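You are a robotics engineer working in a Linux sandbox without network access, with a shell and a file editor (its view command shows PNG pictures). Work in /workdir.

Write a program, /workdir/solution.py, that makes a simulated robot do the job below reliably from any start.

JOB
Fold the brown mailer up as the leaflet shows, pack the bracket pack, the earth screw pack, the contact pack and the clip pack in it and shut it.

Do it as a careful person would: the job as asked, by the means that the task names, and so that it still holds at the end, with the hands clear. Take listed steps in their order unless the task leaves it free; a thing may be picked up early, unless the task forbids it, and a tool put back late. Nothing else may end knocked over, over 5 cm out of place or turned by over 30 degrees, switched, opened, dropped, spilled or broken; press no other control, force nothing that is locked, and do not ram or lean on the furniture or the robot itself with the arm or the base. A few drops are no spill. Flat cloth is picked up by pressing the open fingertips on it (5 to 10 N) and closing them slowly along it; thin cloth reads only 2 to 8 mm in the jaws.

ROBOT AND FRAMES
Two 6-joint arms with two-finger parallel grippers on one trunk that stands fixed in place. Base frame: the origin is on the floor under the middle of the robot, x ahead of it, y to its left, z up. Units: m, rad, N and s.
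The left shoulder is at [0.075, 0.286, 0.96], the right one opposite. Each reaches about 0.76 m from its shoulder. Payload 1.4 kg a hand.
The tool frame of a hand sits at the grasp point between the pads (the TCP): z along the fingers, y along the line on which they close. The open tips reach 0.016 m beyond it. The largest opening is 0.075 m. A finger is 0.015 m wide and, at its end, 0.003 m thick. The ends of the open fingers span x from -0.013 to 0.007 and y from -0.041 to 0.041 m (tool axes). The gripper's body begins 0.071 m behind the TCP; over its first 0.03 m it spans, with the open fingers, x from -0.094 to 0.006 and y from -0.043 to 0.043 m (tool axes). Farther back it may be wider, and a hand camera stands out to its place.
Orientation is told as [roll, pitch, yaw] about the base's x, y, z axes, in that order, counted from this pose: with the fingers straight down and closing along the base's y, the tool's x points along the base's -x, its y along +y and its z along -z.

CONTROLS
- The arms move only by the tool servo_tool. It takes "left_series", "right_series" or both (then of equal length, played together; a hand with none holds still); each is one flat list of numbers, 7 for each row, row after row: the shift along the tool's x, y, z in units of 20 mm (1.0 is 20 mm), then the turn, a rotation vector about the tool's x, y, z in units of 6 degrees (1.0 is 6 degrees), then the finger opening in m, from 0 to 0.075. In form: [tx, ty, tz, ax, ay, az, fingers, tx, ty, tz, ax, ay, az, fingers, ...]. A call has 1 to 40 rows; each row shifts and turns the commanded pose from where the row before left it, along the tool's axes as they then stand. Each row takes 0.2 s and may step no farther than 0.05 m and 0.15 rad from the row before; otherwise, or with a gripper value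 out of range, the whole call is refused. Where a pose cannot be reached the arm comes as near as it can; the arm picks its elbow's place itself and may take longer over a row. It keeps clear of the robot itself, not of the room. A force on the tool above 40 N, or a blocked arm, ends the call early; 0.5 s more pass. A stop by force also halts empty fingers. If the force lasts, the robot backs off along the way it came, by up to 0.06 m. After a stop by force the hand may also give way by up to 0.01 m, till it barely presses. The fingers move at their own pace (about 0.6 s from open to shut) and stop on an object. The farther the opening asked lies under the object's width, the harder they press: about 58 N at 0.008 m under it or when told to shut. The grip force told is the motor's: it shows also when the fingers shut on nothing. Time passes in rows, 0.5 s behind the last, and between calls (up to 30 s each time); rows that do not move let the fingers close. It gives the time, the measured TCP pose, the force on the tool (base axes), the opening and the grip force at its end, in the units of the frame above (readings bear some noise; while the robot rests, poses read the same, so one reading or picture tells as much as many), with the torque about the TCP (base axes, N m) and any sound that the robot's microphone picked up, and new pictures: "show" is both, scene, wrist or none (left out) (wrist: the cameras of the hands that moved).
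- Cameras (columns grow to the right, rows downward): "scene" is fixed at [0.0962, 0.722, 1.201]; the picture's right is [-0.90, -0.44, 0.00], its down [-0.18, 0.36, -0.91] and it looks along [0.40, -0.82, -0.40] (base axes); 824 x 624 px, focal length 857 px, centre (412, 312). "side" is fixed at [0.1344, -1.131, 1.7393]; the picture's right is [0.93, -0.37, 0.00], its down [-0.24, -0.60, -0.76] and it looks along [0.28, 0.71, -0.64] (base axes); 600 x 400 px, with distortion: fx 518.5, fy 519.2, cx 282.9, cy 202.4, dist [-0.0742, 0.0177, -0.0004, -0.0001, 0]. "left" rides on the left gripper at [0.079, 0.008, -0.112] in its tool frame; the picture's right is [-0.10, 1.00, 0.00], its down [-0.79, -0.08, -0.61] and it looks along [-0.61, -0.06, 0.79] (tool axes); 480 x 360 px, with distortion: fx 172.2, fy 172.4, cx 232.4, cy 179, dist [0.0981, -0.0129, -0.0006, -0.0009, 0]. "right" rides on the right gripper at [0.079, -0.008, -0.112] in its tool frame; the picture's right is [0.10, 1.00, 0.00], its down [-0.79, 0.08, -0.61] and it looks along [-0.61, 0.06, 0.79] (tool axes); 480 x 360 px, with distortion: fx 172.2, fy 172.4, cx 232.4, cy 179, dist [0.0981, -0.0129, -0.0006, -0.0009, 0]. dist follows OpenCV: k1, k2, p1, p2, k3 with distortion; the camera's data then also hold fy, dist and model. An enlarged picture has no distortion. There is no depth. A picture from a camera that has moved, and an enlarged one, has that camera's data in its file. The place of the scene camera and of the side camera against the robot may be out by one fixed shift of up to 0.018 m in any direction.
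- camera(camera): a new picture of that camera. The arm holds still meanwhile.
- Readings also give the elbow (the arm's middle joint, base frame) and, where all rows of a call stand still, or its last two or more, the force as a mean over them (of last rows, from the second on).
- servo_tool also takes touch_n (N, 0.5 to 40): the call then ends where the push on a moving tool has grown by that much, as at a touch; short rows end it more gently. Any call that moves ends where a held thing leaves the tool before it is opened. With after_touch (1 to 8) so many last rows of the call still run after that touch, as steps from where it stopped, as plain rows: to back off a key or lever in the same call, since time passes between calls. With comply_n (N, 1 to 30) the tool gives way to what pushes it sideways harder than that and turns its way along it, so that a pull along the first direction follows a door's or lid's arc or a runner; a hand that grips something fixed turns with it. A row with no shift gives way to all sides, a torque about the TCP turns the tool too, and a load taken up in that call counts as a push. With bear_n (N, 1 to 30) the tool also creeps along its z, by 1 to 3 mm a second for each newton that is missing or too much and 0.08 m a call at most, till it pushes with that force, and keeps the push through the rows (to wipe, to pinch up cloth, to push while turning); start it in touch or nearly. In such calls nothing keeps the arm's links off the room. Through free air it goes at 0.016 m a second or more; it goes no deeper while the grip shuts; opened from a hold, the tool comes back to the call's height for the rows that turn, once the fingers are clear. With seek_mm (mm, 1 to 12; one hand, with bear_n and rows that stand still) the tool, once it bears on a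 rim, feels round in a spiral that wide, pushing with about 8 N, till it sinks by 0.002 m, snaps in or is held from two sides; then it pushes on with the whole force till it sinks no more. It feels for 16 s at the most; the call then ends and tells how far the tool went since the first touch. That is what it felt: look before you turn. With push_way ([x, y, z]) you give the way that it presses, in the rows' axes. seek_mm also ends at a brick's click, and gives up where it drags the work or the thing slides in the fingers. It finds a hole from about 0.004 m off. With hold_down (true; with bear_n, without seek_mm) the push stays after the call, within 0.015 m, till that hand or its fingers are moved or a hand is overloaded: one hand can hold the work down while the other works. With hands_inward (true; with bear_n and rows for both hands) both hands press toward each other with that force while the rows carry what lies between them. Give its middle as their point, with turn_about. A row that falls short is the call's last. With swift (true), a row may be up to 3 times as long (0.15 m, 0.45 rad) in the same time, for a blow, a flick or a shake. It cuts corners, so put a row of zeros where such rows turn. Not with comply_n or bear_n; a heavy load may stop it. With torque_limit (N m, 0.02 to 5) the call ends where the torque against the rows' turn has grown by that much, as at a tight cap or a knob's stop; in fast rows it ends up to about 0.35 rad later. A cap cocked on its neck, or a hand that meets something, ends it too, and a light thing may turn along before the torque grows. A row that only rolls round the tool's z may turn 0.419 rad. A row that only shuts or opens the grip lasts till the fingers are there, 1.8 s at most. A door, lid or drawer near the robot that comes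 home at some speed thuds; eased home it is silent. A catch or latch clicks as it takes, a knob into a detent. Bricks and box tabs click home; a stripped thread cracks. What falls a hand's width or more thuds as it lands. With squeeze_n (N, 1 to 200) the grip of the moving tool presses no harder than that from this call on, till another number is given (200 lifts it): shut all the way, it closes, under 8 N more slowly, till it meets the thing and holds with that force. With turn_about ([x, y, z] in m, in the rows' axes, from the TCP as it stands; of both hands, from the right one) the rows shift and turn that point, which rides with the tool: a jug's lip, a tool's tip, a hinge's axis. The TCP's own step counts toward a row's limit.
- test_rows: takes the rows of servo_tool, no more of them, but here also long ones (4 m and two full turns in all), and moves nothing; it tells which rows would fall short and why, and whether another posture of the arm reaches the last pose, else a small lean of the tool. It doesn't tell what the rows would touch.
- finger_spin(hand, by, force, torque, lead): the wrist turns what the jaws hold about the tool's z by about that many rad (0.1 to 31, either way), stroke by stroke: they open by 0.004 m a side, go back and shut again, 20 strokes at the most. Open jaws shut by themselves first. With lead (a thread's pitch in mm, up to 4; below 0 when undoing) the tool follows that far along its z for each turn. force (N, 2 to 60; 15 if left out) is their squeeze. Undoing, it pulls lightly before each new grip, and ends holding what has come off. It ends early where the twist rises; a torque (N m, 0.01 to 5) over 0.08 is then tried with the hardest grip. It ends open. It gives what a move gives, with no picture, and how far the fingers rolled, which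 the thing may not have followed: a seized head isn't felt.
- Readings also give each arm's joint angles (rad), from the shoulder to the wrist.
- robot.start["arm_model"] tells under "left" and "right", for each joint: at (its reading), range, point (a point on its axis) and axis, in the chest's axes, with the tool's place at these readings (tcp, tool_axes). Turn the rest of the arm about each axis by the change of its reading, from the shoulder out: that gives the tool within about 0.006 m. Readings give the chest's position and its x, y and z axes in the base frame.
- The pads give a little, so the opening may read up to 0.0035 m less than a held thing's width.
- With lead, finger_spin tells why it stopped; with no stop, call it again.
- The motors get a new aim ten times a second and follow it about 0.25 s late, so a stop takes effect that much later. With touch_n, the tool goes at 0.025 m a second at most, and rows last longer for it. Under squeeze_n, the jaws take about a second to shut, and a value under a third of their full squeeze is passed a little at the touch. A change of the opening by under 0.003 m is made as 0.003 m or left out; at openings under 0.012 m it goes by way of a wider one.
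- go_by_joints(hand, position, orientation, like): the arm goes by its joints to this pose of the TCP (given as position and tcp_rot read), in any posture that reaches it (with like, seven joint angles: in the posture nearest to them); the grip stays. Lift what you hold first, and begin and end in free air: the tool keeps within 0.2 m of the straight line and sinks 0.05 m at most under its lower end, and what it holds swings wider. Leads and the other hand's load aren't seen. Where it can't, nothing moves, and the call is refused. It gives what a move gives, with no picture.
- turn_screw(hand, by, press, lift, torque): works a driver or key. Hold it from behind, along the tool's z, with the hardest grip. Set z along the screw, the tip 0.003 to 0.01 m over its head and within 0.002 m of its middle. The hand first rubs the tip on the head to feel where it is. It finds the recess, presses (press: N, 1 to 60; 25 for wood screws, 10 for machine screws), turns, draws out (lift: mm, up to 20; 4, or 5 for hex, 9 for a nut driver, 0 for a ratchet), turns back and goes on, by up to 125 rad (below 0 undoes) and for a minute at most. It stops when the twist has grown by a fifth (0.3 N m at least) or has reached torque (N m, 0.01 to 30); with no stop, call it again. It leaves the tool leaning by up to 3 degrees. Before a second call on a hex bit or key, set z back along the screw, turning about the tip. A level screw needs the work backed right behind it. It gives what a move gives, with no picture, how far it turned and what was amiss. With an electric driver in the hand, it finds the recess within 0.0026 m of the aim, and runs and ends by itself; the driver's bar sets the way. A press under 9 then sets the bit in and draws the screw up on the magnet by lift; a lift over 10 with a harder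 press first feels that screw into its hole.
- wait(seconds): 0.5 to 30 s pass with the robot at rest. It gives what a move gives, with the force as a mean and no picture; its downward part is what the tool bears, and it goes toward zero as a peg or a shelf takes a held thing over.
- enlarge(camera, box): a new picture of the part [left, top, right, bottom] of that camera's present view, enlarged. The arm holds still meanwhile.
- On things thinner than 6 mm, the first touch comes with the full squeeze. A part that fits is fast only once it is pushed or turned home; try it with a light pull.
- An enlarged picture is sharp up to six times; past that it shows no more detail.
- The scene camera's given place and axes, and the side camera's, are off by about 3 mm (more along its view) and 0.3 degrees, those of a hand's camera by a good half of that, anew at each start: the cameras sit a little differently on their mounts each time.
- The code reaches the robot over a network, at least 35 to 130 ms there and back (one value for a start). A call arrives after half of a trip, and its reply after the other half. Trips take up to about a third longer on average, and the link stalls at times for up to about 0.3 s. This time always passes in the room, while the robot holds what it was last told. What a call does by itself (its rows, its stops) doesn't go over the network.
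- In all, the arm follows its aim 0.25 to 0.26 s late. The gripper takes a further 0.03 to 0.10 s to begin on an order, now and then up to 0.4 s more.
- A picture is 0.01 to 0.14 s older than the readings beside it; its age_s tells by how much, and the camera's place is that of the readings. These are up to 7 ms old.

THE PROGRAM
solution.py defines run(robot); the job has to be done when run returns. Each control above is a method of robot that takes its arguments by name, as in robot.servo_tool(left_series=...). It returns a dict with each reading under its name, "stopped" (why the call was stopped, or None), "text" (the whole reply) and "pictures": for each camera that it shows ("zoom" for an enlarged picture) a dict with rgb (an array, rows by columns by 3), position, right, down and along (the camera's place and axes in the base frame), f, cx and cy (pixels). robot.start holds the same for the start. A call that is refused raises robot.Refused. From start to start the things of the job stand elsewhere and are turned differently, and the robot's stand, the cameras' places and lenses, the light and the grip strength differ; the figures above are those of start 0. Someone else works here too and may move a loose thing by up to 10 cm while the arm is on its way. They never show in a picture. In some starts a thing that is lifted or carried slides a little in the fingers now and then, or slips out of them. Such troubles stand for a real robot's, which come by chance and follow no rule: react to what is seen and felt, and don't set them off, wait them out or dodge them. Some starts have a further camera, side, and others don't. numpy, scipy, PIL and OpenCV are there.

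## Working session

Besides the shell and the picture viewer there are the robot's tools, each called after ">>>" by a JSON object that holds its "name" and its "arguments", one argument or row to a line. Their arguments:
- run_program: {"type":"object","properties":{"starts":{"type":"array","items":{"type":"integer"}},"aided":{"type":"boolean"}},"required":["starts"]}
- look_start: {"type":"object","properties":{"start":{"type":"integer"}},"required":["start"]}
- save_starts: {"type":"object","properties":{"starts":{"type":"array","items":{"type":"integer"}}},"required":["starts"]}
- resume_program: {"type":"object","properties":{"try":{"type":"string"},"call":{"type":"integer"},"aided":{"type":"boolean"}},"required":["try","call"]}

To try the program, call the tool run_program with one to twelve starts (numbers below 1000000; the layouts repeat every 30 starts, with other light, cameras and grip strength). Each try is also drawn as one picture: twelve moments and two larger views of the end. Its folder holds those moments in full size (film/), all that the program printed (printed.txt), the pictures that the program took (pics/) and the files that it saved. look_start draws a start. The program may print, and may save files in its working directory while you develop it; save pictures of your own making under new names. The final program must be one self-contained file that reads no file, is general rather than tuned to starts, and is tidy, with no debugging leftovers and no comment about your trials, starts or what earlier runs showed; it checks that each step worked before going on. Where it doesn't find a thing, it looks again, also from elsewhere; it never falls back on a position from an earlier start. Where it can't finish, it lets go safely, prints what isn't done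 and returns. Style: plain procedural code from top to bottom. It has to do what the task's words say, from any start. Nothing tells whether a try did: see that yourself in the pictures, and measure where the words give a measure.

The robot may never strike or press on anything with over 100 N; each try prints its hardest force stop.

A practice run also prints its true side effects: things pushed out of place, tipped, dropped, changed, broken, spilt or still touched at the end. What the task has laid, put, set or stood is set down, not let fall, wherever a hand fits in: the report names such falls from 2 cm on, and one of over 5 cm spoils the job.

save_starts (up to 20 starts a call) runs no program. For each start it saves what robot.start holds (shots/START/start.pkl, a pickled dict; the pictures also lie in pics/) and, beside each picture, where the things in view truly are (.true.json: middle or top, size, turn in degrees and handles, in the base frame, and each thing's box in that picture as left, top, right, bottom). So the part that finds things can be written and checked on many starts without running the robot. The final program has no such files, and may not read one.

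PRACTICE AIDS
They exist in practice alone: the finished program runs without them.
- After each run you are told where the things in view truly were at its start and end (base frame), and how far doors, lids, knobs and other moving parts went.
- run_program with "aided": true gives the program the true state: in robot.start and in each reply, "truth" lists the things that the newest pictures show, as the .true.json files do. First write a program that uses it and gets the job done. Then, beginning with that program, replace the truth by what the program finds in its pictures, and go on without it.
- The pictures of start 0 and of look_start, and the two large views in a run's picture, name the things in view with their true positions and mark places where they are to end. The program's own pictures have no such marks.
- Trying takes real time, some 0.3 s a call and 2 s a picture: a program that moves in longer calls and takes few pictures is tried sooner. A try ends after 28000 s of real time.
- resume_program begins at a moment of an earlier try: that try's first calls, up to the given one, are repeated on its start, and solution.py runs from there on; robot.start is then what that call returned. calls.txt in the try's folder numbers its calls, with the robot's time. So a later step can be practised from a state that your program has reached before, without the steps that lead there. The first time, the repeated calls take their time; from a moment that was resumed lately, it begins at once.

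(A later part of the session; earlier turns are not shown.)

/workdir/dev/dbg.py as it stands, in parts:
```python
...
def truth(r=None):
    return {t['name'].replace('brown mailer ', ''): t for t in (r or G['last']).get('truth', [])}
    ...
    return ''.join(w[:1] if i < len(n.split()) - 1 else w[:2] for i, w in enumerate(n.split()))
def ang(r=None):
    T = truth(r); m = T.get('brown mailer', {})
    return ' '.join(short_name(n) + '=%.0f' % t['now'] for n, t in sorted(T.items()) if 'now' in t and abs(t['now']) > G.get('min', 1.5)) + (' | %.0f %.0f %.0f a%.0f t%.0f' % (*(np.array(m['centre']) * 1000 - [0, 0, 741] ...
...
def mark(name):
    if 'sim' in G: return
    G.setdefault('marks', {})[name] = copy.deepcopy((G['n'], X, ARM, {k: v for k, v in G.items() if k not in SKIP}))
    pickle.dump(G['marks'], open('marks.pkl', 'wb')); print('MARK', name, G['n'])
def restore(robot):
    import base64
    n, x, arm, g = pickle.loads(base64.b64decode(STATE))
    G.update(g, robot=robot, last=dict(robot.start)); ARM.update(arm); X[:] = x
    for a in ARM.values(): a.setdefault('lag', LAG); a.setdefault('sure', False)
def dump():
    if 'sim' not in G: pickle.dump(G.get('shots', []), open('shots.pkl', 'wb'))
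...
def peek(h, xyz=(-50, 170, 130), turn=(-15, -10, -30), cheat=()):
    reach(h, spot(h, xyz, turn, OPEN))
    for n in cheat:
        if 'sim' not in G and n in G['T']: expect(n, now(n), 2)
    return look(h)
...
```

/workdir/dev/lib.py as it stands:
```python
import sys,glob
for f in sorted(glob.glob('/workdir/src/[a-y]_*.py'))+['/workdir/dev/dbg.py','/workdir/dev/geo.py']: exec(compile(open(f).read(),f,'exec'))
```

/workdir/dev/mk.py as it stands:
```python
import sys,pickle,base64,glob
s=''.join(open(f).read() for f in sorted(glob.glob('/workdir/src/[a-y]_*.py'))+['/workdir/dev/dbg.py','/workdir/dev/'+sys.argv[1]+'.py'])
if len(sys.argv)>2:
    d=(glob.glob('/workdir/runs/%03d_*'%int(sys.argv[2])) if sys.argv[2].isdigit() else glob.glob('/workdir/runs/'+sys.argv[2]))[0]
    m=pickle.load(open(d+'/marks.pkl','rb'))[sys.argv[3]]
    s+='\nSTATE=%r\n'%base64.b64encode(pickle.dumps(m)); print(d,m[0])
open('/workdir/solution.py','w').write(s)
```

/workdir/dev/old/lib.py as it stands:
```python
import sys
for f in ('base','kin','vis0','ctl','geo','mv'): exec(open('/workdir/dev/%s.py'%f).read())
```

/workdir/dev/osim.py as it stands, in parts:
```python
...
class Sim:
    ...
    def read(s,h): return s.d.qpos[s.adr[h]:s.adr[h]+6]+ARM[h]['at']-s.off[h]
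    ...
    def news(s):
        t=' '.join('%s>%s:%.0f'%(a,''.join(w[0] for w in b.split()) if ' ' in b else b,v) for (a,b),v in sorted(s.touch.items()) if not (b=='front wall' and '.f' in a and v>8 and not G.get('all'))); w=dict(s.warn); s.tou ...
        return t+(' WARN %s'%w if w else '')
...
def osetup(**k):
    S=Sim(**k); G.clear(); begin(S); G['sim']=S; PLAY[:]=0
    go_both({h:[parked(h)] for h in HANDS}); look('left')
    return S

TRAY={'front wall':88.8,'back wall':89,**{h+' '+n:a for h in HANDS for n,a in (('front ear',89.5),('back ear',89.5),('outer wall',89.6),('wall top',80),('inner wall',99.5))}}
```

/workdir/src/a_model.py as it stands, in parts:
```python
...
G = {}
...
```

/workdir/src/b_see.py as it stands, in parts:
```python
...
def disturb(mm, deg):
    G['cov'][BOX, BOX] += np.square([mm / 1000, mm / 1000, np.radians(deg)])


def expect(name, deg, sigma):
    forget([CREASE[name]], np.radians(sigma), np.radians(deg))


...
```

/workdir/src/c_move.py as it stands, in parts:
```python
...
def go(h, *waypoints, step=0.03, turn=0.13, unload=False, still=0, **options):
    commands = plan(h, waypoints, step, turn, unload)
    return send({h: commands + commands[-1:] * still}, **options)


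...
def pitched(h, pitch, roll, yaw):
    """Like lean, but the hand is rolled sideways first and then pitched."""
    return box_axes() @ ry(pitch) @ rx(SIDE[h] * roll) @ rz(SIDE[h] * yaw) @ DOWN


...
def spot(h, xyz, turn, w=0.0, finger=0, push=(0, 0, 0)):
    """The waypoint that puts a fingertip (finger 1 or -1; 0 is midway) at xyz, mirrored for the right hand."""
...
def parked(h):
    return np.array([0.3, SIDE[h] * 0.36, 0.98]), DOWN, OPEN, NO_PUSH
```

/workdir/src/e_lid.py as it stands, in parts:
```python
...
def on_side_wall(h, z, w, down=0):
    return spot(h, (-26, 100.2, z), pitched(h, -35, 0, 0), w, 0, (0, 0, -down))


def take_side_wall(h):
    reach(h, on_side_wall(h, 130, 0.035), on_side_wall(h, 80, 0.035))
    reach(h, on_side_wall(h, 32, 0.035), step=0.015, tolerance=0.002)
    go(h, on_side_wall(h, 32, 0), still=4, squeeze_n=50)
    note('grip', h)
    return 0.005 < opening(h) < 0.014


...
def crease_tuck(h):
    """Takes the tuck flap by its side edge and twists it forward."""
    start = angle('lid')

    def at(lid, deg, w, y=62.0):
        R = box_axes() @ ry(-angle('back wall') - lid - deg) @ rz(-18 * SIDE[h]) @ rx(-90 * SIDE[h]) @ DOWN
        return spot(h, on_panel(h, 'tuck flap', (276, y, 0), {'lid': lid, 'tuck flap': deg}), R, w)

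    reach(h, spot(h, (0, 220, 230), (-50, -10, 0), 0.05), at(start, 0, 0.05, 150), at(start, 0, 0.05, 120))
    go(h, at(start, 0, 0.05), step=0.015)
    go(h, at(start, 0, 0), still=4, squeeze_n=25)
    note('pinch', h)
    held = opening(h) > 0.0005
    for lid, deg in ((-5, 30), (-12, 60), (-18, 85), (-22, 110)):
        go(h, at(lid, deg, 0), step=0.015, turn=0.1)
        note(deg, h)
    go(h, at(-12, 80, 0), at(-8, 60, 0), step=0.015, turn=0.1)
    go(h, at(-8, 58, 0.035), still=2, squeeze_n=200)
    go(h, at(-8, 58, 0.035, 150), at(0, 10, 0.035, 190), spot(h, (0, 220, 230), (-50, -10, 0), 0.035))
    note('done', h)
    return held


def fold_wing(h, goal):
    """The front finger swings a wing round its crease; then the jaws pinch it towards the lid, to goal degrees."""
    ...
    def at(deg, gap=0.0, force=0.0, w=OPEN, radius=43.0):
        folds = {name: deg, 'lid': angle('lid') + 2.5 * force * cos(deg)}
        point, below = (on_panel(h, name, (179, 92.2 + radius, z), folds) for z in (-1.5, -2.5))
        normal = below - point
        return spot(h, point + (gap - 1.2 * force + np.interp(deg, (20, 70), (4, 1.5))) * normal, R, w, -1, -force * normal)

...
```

```bash
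cd /workdir; python - <<'E'
s=open('src/e_lid.py').read()
s=s.replace("spot(h, (-26, 100.2, z), pitched(h, -35, 0, 0)","spot(h, (-20, 100.2, z), pitched(h, -33, 0, 0)")
s=s.replace("for lid, deg in ((-5, 30), (-12, 60), (-18, 85), (-22, 110)):","for lid, deg in ((-10, 25), (-24, 55), (-36, 85), (-44, 112)):")
s=s.replace("go(h, at(-12, 80, 0), at(-8, 60, 0), step=0.015, turn=0.1)","go(h, at(-28, 85, 0), at(-15, 60, 0), step=0.015, turn=0.1)").replace("at(-8, 58,","at(-15, 58,").replace("at(0, 10, 0.035, 190), spot(h, (0, 220, 230), (-50, -10, 0), 0.035))","at(-5, 15, 0.035, 190), spot(h, (40, 220, 220), (-50, -10, -20), 0.035))")
open('src/e_lid.py','w').write(s)
s=open('dev/dbg.py').read()
s=s.replace("def ang(r=None):\n    T = truth(r); m","def ang(r=None):\n    T = {n: t for n, t in truth(r).items() if not G.get('hide') or not any(k in n for k in G['hide'])}; m")
open('dev/dbg.py','w').write(s)
s=open('dev/osim.py').read()
s=s.replace("if not (b=='front wall' and '.f' in a and v>8 and not G.get('all'))","if not (b.endswith('wall') and '.f' in a and v>12 and not G.get('all'))")
open('dev/osim.py','w').write(s)
E
cat > dev/e27.py <<'E'
def run(robot):
    if 'sim' not in G: restore(robot)
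    G['min']=1.5; G['hide']=('wall',' ear')
    h,o='left','right'
    go(h,parked(h))
    take_side_wall(o); go(o,on_side_wall(o,32,0,12)); disturb(2,1); peek(h); crease_tuck(h)
    expect('lid',-12,6); expect('tuck flap',55,10); disturb(3,1); peek(h,(-50,190,200),(-30,-35,-20)); mark('tuck')
    fold_wing(h,162); expect('left lid wing',88,8); expect('lid',-8,6); disturb(3,1); peek(h,(-50,190,200),(-30,-35,-20)); mark('wing')
    dump()
E
cat > /tmp/t.py <<'E'
exec(open('/workdir/dev/lib.py').read()); exec(open('/workdir/dev/osim.py').read()); exec(open('/workdir/dev/'+sys.argv[1]+'.py').read())
S=osetup(box=(.405,0,0),mu=.6,folds={'lid':7},lock=TRAY,load=.0)
run(S)
E
python /tmp/t.py e27 | cut -c1-200; cd dev; python mk.py e27 43 sides
```

```text
grip r [-19.8 100.3  34.1] e [0 0 0] w8.6 li=7 | 404 -0 0 a-0 t0  :: 
pinch l [ 46.3  61.9 219.1] e [0 0 0] w2.6 li=7 | 403 -1 0 a-0 t0  :: l.f+1.0>tf:17 l.f+1.1>tf:9 l.f-1.0>tf:18 l.f-1.1>tf:13
25 l [ 70.6  61.  218.5] e [-7 -1  1] w2.5 li=-3 tfl=17 | 405 -0 0 a-1 t0  :: l.f+1.0>tf:23 l.f+1.1>tf:23 l.f-1.0>tf:39 l.f-1.1>tf:13
55 l [ 88.5  59.3 210.5] e [-8 -3  5] w2.6 li=-13 tfl=45 | 407 -1 0 a-1 t0  :: l.f+1.0>tf:15 l.f+1.1>tf:15 l.f-1.0>tf:20 l.f-1.1>tf:13
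85 l [103.8  56.9 193.3] e [-6 -5  8] w2.7 li=-25 tfl=77 | 408 -2 0 a-2 t0  :: l.f+1.0>tf:15 l.f+1.1>tf:15 l.f-1.0>tf:21 l.f-1.1>tf:13
112 l [111.9  55.9 173.5] e [-5 -6  9] w2.6 li=-33 tfl=105 | 409 -2 0 a-2 t0  :: l.f+1.0>tf:14 l.f+1.1>tf:14 l.f-1.0>tf:20 l.f-1.1>tf:8
done l [ 40.1 220.  222.6] e [0 0 0] w35.0 li=-12 tfl=57 | 406 -3 0 a-1 t0  TIGHT l6:0.09 :: l.f+1.0>tf:29 l.f+1.1>tf:29 l.f-1.0>tf:30 l.f-1.1>tf:32
behind l [ 92.3 135.2 117.6] e [0 0 0] w75.0 li=-12 tfl=57 | 404 -4 0 a-1 t0  SHORT 7 TIGHT l3:0.49 l4:0.07 :: 
24 l [ 51.9 131.6 125.6] e [-3 -1  0] w74.9 llwi=7 tfl=57 | 401 -4 0 a0 t0  TIGHT l4:0.15 :: l.f-1.0>llw:2 l.f-1.1>llw:0
60 l [ 39.5 113.2 131.4] e [ 4 -1  3] w74.8 llwi=8 li=11 tfl=57 | 399 -4 0 a1 t0  :: l.f-1.0>llw:3
96 l [ 43.9  87.5 136.5] e [10  0  7] w74.8 llwi=6 li=9 tfl=57 | 399 -5 0 a1 t0  :: l.f-1.0>llw:6 l.f-1.0>lid:3 l.f-1.1>llw:1 r.l3.2>tf:2
132 l [ 57.1  63.  130.4] e [9 0 2] w74.9 llwi=8 li=9 tfl=58 | 399 -5 0 a0 t0  :: l.f-1.0>llw:0 l.f-1.0>lid:2 l.f-1.1>llw:1 l.f-1.2>llw:2 r.l3.2>tf:2
closing l [ 64.6  59.3 128. ] e [11  1  1] w37.9 llwi=6 li=5 tfl=57 | 398 -5 0 a0 t0  :: l.f-1.2>llw:2 r.l3.2>tf:1
pinch l [ 68.5  54.5 126.6] e [9 2 2] w16.3 llwi=9 li=4 tfl=59 | 395 -4 0 a0 t0  :: l.f-1.2>llw:1 l.l5.0>llw:2 r.l3.2>tf:2
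done l [ 33.7 168.  131.6] e [0 0 0] w75.0 llwi=5 li=-2 tfl=57 | 392 -0 0 a1 t0  TIGHT l4:0.07 :: l.f-1.0>llw:3 l.f-1.0>lid:5 l.f-1.1>llw:0 l.f-1.1>lid:4 l.f-1.2>llw:3 l.l5.0>llw:2 r.l3.2>tf:5
/workdir/runs/043_start20 354
```

```bash
cd /workdir && wc -l src/*.py dev/*.py
```

```text
  205 src/a_model.py
  215 src/b_see.py
  176 src/c_move.py
  317 src/d_fold.py
  129 src/e_lid.py
   93 dev/dbg.py
    6 dev/e13.py
   14 dev/e14.py
    8 dev/e15.py
   12 dev/e16.py
    8 dev/e17.py
   12 dev/e18.py
   15 dev/e19.py
   13 dev/e20.py
   17 dev/e21.py
   21 dev/e22.py
   18 dev/e23.py
   19 dev/e24.py
    9 dev/e25.py
   26 dev/e26.py
    9 dev/e27.py
   39 dev/geo.py
    2 dev/lib.py
    7 dev/mk.py
    7 dev/mont.py
   43 dev/opt.py
  171 dev/osim.py
 1611 total
```

```bash
cd /workdir && cat src/a_model.py src/c_move.py
```

```text
import cv2
import numpy as np
from scipy.spatial.transform import Rotation

HANDS = ('left', 'right')
SIDE = {'left': 1, 'right': -1}
OTHER = {'left': 'right', 'right': 'left'}
DOWN = np.diag([-1.0, 1.0, -1.0])
TABLE = 0.740
OPEN = 0.075
G = {}
ARM = {}


# ---------------------------------------------------------------- geometry

def expr(v):
    return cv2.Rodrigues(np.asarray(v, float))[0]


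def logr(R):
    return Rotation.from_matrix(R).as_rotvec()


def rx(deg):
    return expr([np.radians(deg), 0, 0])


def ry(deg):
    return expr([0, np.radians(deg), 0])


def rz(deg):
    return expr([0, 0, np.radians(deg)])


def square(M):
    u, _, v = np.linalg.svd(np.array(M, float).T)
    return u @ v


# ---------------------------------------------------------------- the mailer
# Box frame, in mm: origin under the middle of the base, x towards the lid, y to the left.

def rect(x0, x1, y0, y1):
    return [(x0, y0), (x1, y0), (x1, y1), (x0, y1)]


def die_cut():
    """Each panel of the flat blank: parent, point and axis of its crease, outline."""
    tuck = [(244.2, 87), (282, 87), (293, 84), (301, 76), (304, 65)]
    cut = {'base': (None, (0, 0), (0, 0, 1), rect(-61.5, 61.5, -103.2, 103.2)),
           'front wall': ('base', (-61.5, 0), (0, 1, 0), rect(-124.6, -61.5, -100, 100)),
           'back wall': ('base', (61.5, 0), (0, -1, 0), rect(61.5, 124.6, -100, 100)),
           'lid': ('back wall', (124.6, 0), (0, -1, 0), rect(124.6, 244.2, -92.3, 92.3)),
           'tuck flap': ('lid', (244.2, 0), (0, -1, 0), tuck + [(x, -y) for x, y in tuck[::-1]])}
    ear = [(65.5, 100), (122.8, 100), (121, 134), (107.5, 156.8), (69, 156.8), (65.5, 153)]
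    wing = [(127, 92.2), (131, 106), (141, 120), (158, 133.5), (180, 146), (220.5, 146), (238.5, 92.2)]
    for h, g in SIDE.items():
        for name, parent, y0, outline in (
                ('front ear', 'front wall', 100, [(-x, y) for x, y in ear]),
                ('back ear', 'back wall', 100, ear),
                ('outer wall', 'base', 103.2, rect(-63.5, 63.5, 103.2, 166.3)),
                ('wall top', h + ' outer wall', 166.3, rect(-59.5, 59.5, 166.3, 173)),
                ('inner wall', h + ' wall top', 173, [(-59.5, 173), (59.5, 173), (56, 233.5), (-56, 233.5)]),
                ('lid wing', 'lid', 92.2, wing)):
            cut[h + ' ' + name] = (parent, (0, g * y0), (g, 0, 0), [(x, g * y) for x, y in outline])
    return cut


PANELS = die_cut()

# The estimate X (covariance G['cov']): the base's x, y and yaw, the angle of each crease, and for each
# arm its joint offsets, its shift, its camera's mount and the slack left at its latest picture.
BOX = [0, 1, 2]
CREASE = {name: 2 + i for i, name in enumerate(PANELS) if i}
FIRST = {h: 19 + 21 * i for i, h in enumerate(HANDS)}
ARM_SIGMA = np.repeat([0.035, 0.035, 0.012, 0.0012, 0.003, 0.0006, 0.002], 3)
X = np.zeros(61)


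def frames(x):
    """For each panel the rotation and shift that take its flat mid-plane (m) to the base frame."""
    out = {'base': (expr([0, 0, x[2]]), np.array([x[0], x[1], TABLE + 0.0015]))}
    for name, i in CREASE.items():
        parent, point, axis, _ = PANELS[name]
        R, t = out[parent]
        Q, c = expr(np.multiply(axis, x[i])), np.array([*point, 0]) / 1000
        out[name] = R @ Q, t + R @ (c - Q @ c)
    return out


def angle(name):
    return np.degrees(X[CREASE[name]])


def box_axes():
    return expr([0, 0, X[2]])


def to_world(xyz):
    return np.array([X[0], X[1], TABLE]) + box_axes() @ xyz / 1000


def to_box(p):
    return (p - [X[0], X[1], TABLE]) @ box_axes() * 1000


# ---------------------------------------------------------------- the arms

JOINTS = [0, 1, 3, 4, 5, 6]
STIFFNESS = np.array([80, 80, 80, 10, 10, 10.0])
LAG = np.array([8, 27, 16, 24, 21, 15]) * 1e-3
PLAY = np.array([3, 2, 1, 3, 2.5, 3]) * 1e-3


def load_arms(start):
    chest = np.array(start['chest position'])
    for h in HANDS:
        m = start['arm_model'][h]
        axis = np.array(m['axis'])[JOINTS]
        ARM[h] = dict(at=np.array(m['at'])[JOINTS], range=np.array(m['range'])[JOINTS],
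                      point=np.array(m['point'])[JOINTS] + chest, tcp=np.array(m['tcp']) + chest,
                      axis=axis / np.linalg.norm(axis, axis=1)[:, None], R=square(m['tool_axes']))


def fk(h, q, more=False):
    """Tool pose at these joint angles; with more, also the Jacobian and the joints' places."""
    a = ARM[h]
    R, t, axes, points = np.eye(3), np.zeros(3), [], []
    for w, c, d in zip(a['axis'], a['point'], q - a['at']):
        axes.append(R @ w)
        points.append(R @ c + t)
        Q = expr(w * d)
        R, t = R @ Q, t + R @ (c - Q @ c)
    p = R @ a['tcp'] + t
    if not more:
        return p, R @ a['R']
    axes, points = np.array(axes), np.array(points)
    return p, R @ a['R'], np.vstack([np.cross(axes, p - points).T, axes.T]), points


def ik(h, p, R, q, spare=0.0):
    """Joint angles near q for a tool pose, keeping spare rad off the joints' ends, and how far they fall short."""
    low, high = ARM[h]['range'].T + spare * np.array([[1, 1, 5, 1, 1, 1], [-1] * 6])
    q = np.clip(q, low, high)
    for _ in range(60):
        p0, R0, J, _ = fk(h, q, True)
        e = np.r_[p - p0, 0.1 * logr(R @ R0.T)]
        J[3:] *= 0.1
        pull = J.T @ e
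        J[:, ((q <= low) & (pull < 0)) | ((q >= high) & (pull > 0))] = 0
        d = np.linalg.solve(J.T @ J + (1e-6 + 0.01 * e @ e) * np.eye(6), J.T @ e)
        q = np.clip(q + d / max(1, np.abs(d).max() / 0.3), low, high)
        if np.abs(d).max() < 2e-5:
            break
    return q, np.linalg.norm(e)


def read(h):
    r = G['last']
    return np.array(r[h + '_position'], float), Rotation.from_euler('xyz', r[h + '_tcp_rot']).as_matrix() @ DOWN


def motor(h):
    return ik(h, *read(h), np.array(G['last'][h + '_joint angles'])[JOINTS])[0]


def true_pose(h, q, x=X):
    """Where the tool really is at these motor angles."""
    e = x[FIRST[h]:]
    p, R = fk(h, q + e[:6] - PLAY * ARM[h]['way'])
    return p + e[6:9] + e[15:18], expr(e[18:21]) @ R


def motor_for(h, p, R, q):
    e = X[FIRST[h]:]
    slack = e[:6] - PLAY * ARM[h]['way']
    q, short = ik(h, p - e[6:9] - e[15:18], expr(-e[18:21]) @ R, q + slack, 0.07)
    return q - slack, short


def where(h):
    return true_pose(h, motor(h))


def aim(h):
    return true_pose(h, ARM[h]['q'])


def call(name, **args):
    reply = getattr(G['robot'], name)(**args)
    G['last'].update(reply)
    G['clicks'] = G.get('clicks', 0) + sum(line.count('click') for line in reply['text'].splitlines() if 'heard' in line)
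    return reply


def begin(robot):
    G.update(robot=robot, last=dict(robot.start))
    load_arms(robot.start)
    X[:] = 0
    G['cov'] = np.diag(np.r_[0.02, 0.02, 0.05, [0.003] * 16, ARM_SIGMA, ARM_SIGMA] ** 2)
    for h, a in ARM.items():
        a.update(cmd=read(h), sure=False, q=motor(h), way=np.zeros(6), bias=np.zeros(6), lag=LAG, load=np.zeros(6), push=np.zeros(4),
                 w=min(OPEN, robot.start[h + '_gripper_width']))


# ---------------------------------------------------------------- moving
# A waypoint is (position, rotation, opening, push). The push is a force (N, base axes) at a fingertip,
# followed by that tip's place across the tool; it is made by aiming the soft joints beyond the pose.

NO_PUSH = np.zeros(4)


def between(a, b, n):
    turn = logr(a[1].T @ b[1])
    return [(a[0] + (b[0] - a[0]) * i / n, a[1] @ expr(turn * i / n)) for i in range(1, n + 1)]


def steps_between(a, b, step, turn):
    return int(np.ceil(max(np.linalg.norm(b[0] - a[0]) / step, np.linalg.norm(logr(a[1].T @ b[1])) / turn, 1)))


def send(commands, **options):
    """Plays each hand's list of commanded (position, rotation, opening). Tells whether it ran to its end."""
    rows, poses = {h: [] for h in commands}, {h: [ARM[h]['cmd']] for h in commands}
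    for i in range(max(map(len, commands.values()))):
        goal = {h: c[min(i, len(c) - 1)] for h, c in commands.items()}
        n = max(steps_between(poses[h][-1], goal[h], 0.048, 0.145) for h in commands)
        for h in commands:
            for p, R in between(poses[h][-1], goal[h], n):
                p0, R0 = poses[h][-1]
                rows[h].append([*((p - p0) @ R0 / 0.02), *(logr(R0.T @ R) / np.radians(6)), goal[h][2]])
                poses[h].append((p, R))
    for i in range(0, len(rows[h]), 40):
        reply = call('servo_tool', **{h + '_series': np.ravel(rows[h][i:i + 40]).tolist() for h in commands}, **options)
        if reply['stopped'] or 'out of reach' in reply['text'] or 'short by' in reply['text']:
            G['stop'] = reply['text']
            for h in HANDS if reply['stopped'] else commands:
                ARM[h].update(cmd=read(h), sure=False)
            for h in commands:
                ARM[h].update(q=motor(h), way=np.zeros(6), load=np.zeros(6), push=NO_PUSH)
            return False
        for h in commands:
            ARM[h]['cmd'] = poses[h][i:i + 41][-1]
    return True


def command(h):
    """The pose to ask for, so that the arm gets to its aim against its friction and pushes as wanted."""
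    a = ARM[h]
    _, R, J, _ = fk(h, a['q'], True)
    force = a['push'][:3]
    torque = J.T @ np.r_[force, np.cross(R @ (-0.002, a['push'][3], 0.016), force)]
    return (*fk(h, a['q'] + a['lag'] * a['way'] + a['bias'] + a['load'] + torque / STIFFNESS), a['w'])


def plan(h, waypoints, step, turn, unload=False):
    a = ARM[h]
    path, last = [], (*aim(h), a['w'], a['push'])
    for b in waypoints:
        n = max(steps_between(last, b, step, turn), int(np.ceil(np.linalg.norm(b[3] - last[3]) / 4)))
        path += [(p, R, b[2], last[3] + (b[3] - last[3]) * (i + 1) / n) for i, (p, R) in enumerate(between(last, b, n))]
        last = b
    commands, load = [], a['load']
    for i, (p, R, w, push) in enumerate(path):
        q, short = motor_for(h, p, R, a['q'])
        G['short'] = max(G.get('short', 0), short)
        a.update(way=np.clip(a['way'] + (q - a['q']) / 0.003, -1, 1), q=q, w=w, push=push)
        if unload:
            a['load'] = load * (1 - (i + 1) / len(path))
        commands.append(command(h))
    return commands


def go(h, *waypoints, step=0.03, turn=0.13, unload=False, still=0, **options):
    commands = plan(h, waypoints, step, turn, unload)
    return send({h: commands + commands[-1:] * still}, **options)


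def go_both(waypoints, step=0.03, turn=0.13, **options):
    return send({h: plan(h, w, step, turn) for h, w in waypoints.items()}, **options)


def settle_command(h):
    """A stop resets the commanded pose; a move by the joints, in free air, makes it known again."""
    p, R = ARM[h]['cmd']
    try:
        call('go_by_joints', hand=h, position=p.tolist(), like=G['last'][h + '_joint angles'],
             orientation=Rotation.from_matrix(R @ DOWN).as_euler('xyz').tolist())
        ARM[h].update(sure=True, bias=np.zeros(6))
    except G['robot'].Refused:
        pass


def learn(h):
    """Learns from where the tool has come to rest, in free air, how far each joint trails its command."""
    a = ARM[h]
    error = np.clip(a['q'] - motor(h), -0.015, 0.015) * (np.abs(a['way']) > 0.9)
    a['bias'] = np.clip(a['bias'] + 0.3 * error, -0.015, 0.015)
    a['lag'] = np.clip(a['lag'] + 0.3 * error * a['way'], 0.3 * LAG, 1.7 * LAG)


def reach(h, *waypoints, step=0.03, tolerance=1.0):
    """Goes through free air and eases in at the last waypoint, to within tolerance (m) if it can."""
    a = ARM[h]
    if not a['sure'] and go(h, waypoints[0], step=step):
        settle_command(h)
    commands = plan(h, waypoints, step, 0.13)
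    before = commands[-2] if len(commands) > 1 else a['cmd']
    ease = between(before, commands[-1], 10)
    if not send({h: commands[:-1] + [(*ease[i], a['w']) for i in (5, 8, 9, 9)]}):
        return False
    learn(h)
    for _ in range(4):
        if np.linalg.norm(where(h)[0] - aim(h)[0]) < tolerance:
            break
        error = a['q'] - motor(h)
        a['way'] = np.where(np.abs(error) > 0.003, np.sign(error), a['way'])
        send({h: [command(h)] * 2})
        learn(h)
    return True


def follow(h, waypoints, limit=6, step=0.015):
    """Goes from waypoint to waypoint against a load, adding up to limit newtons to keep to them."""
    a = ARM[h]
    for waypoint in waypoints:
        if not go(h, waypoint, step=step):
            return False
        load = a['load'] + 0.8 * (a['q'] - motor(h))
        J = fk(h, a['q'], True)[2][:3]
        force = np.linalg.norm(np.linalg.solve(J / STIFFNESS @ J.T, J @ load))
        a['load'] = load * min(1, limit / (force + 1e-6))
        note('follow', h)
    return True


def lean(h, roll, pitch, yaw):
    """A tool rotation told in the box frame for the left hand; the right hand's is its mirror image."""
    return box_axes() @ rx(SIDE[h] * roll) @ ry(pitch) @ rz(SIDE[h] * yaw) @ DOWN


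def pitched(h, pitch, roll, yaw):
    """Like lean, but the hand is rolled sideways first and then pitched."""
    return box_axes() @ ry(pitch) @ rx(SIDE[h] * roll) @ rz(SIDE[h] * yaw) @ DOWN


def tip(h, finger, w):
    return np.array([-0.002, SIDE[h] * finger * (w / 2 + 0.0015), 0.015])


def spot(h, xyz, turn, w=0.0, finger=0, push=(0, 0, 0)):
    """The waypoint that puts a fingertip (finger 1 or -1; 0 is midway) at xyz, mirrored for the right hand."""
    mirror = np.array([1, SIDE[h], 1])
    R = turn if np.ndim(turn) == 2 else lean(h, *turn)
    t = tip(h, finger, w)
    corner = 0.004 * abs(R[2, 0]) + 0.0015 * abs(R[2, 1])
    return to_world(mirror * xyz) + (0, 0, corner) - R @ t, R, w, np.r_[box_axes() @ (mirror * push), t[1]]


def tip_place(h, finger=0):
    p, R = where(h)
    return to_box(p + R @ tip(h, finger, G['last'][h + '_gripper_width'])) * (1, SIDE[h], 1)


def press(h, xy, turn, w=0.0, force=22, above=80):
    """Holds the card down on the table."""
    reach(h, spot(h, (*xy, above), turn, w), spot(h, (*xy, 14), turn, w), tolerance=0.003)
    go(h, spot(h, (*xy, 1), turn, w), step=0.004)
    ARM[h]['q'] = motor(h)
    go(h, (*aim(h), w, np.array([0, 0, -force, 0])))


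def let_go(h, back=0.06, up=0.0):
    (p, R), w = aim(h), ARM[h]['w']
    go(h, (p, R, w, NO_PUSH), (p + (0, 0, 0.012), R, w, NO_PUSH), (p - back * R[:, 2] + (0, 0, 0.012 + up), R, w, NO_PUSH))


def parked(h):
    return np.array([0.3, SIDE[h] * 0.36, 0.98]), DOWN, OPEN, NO_PUSH
```

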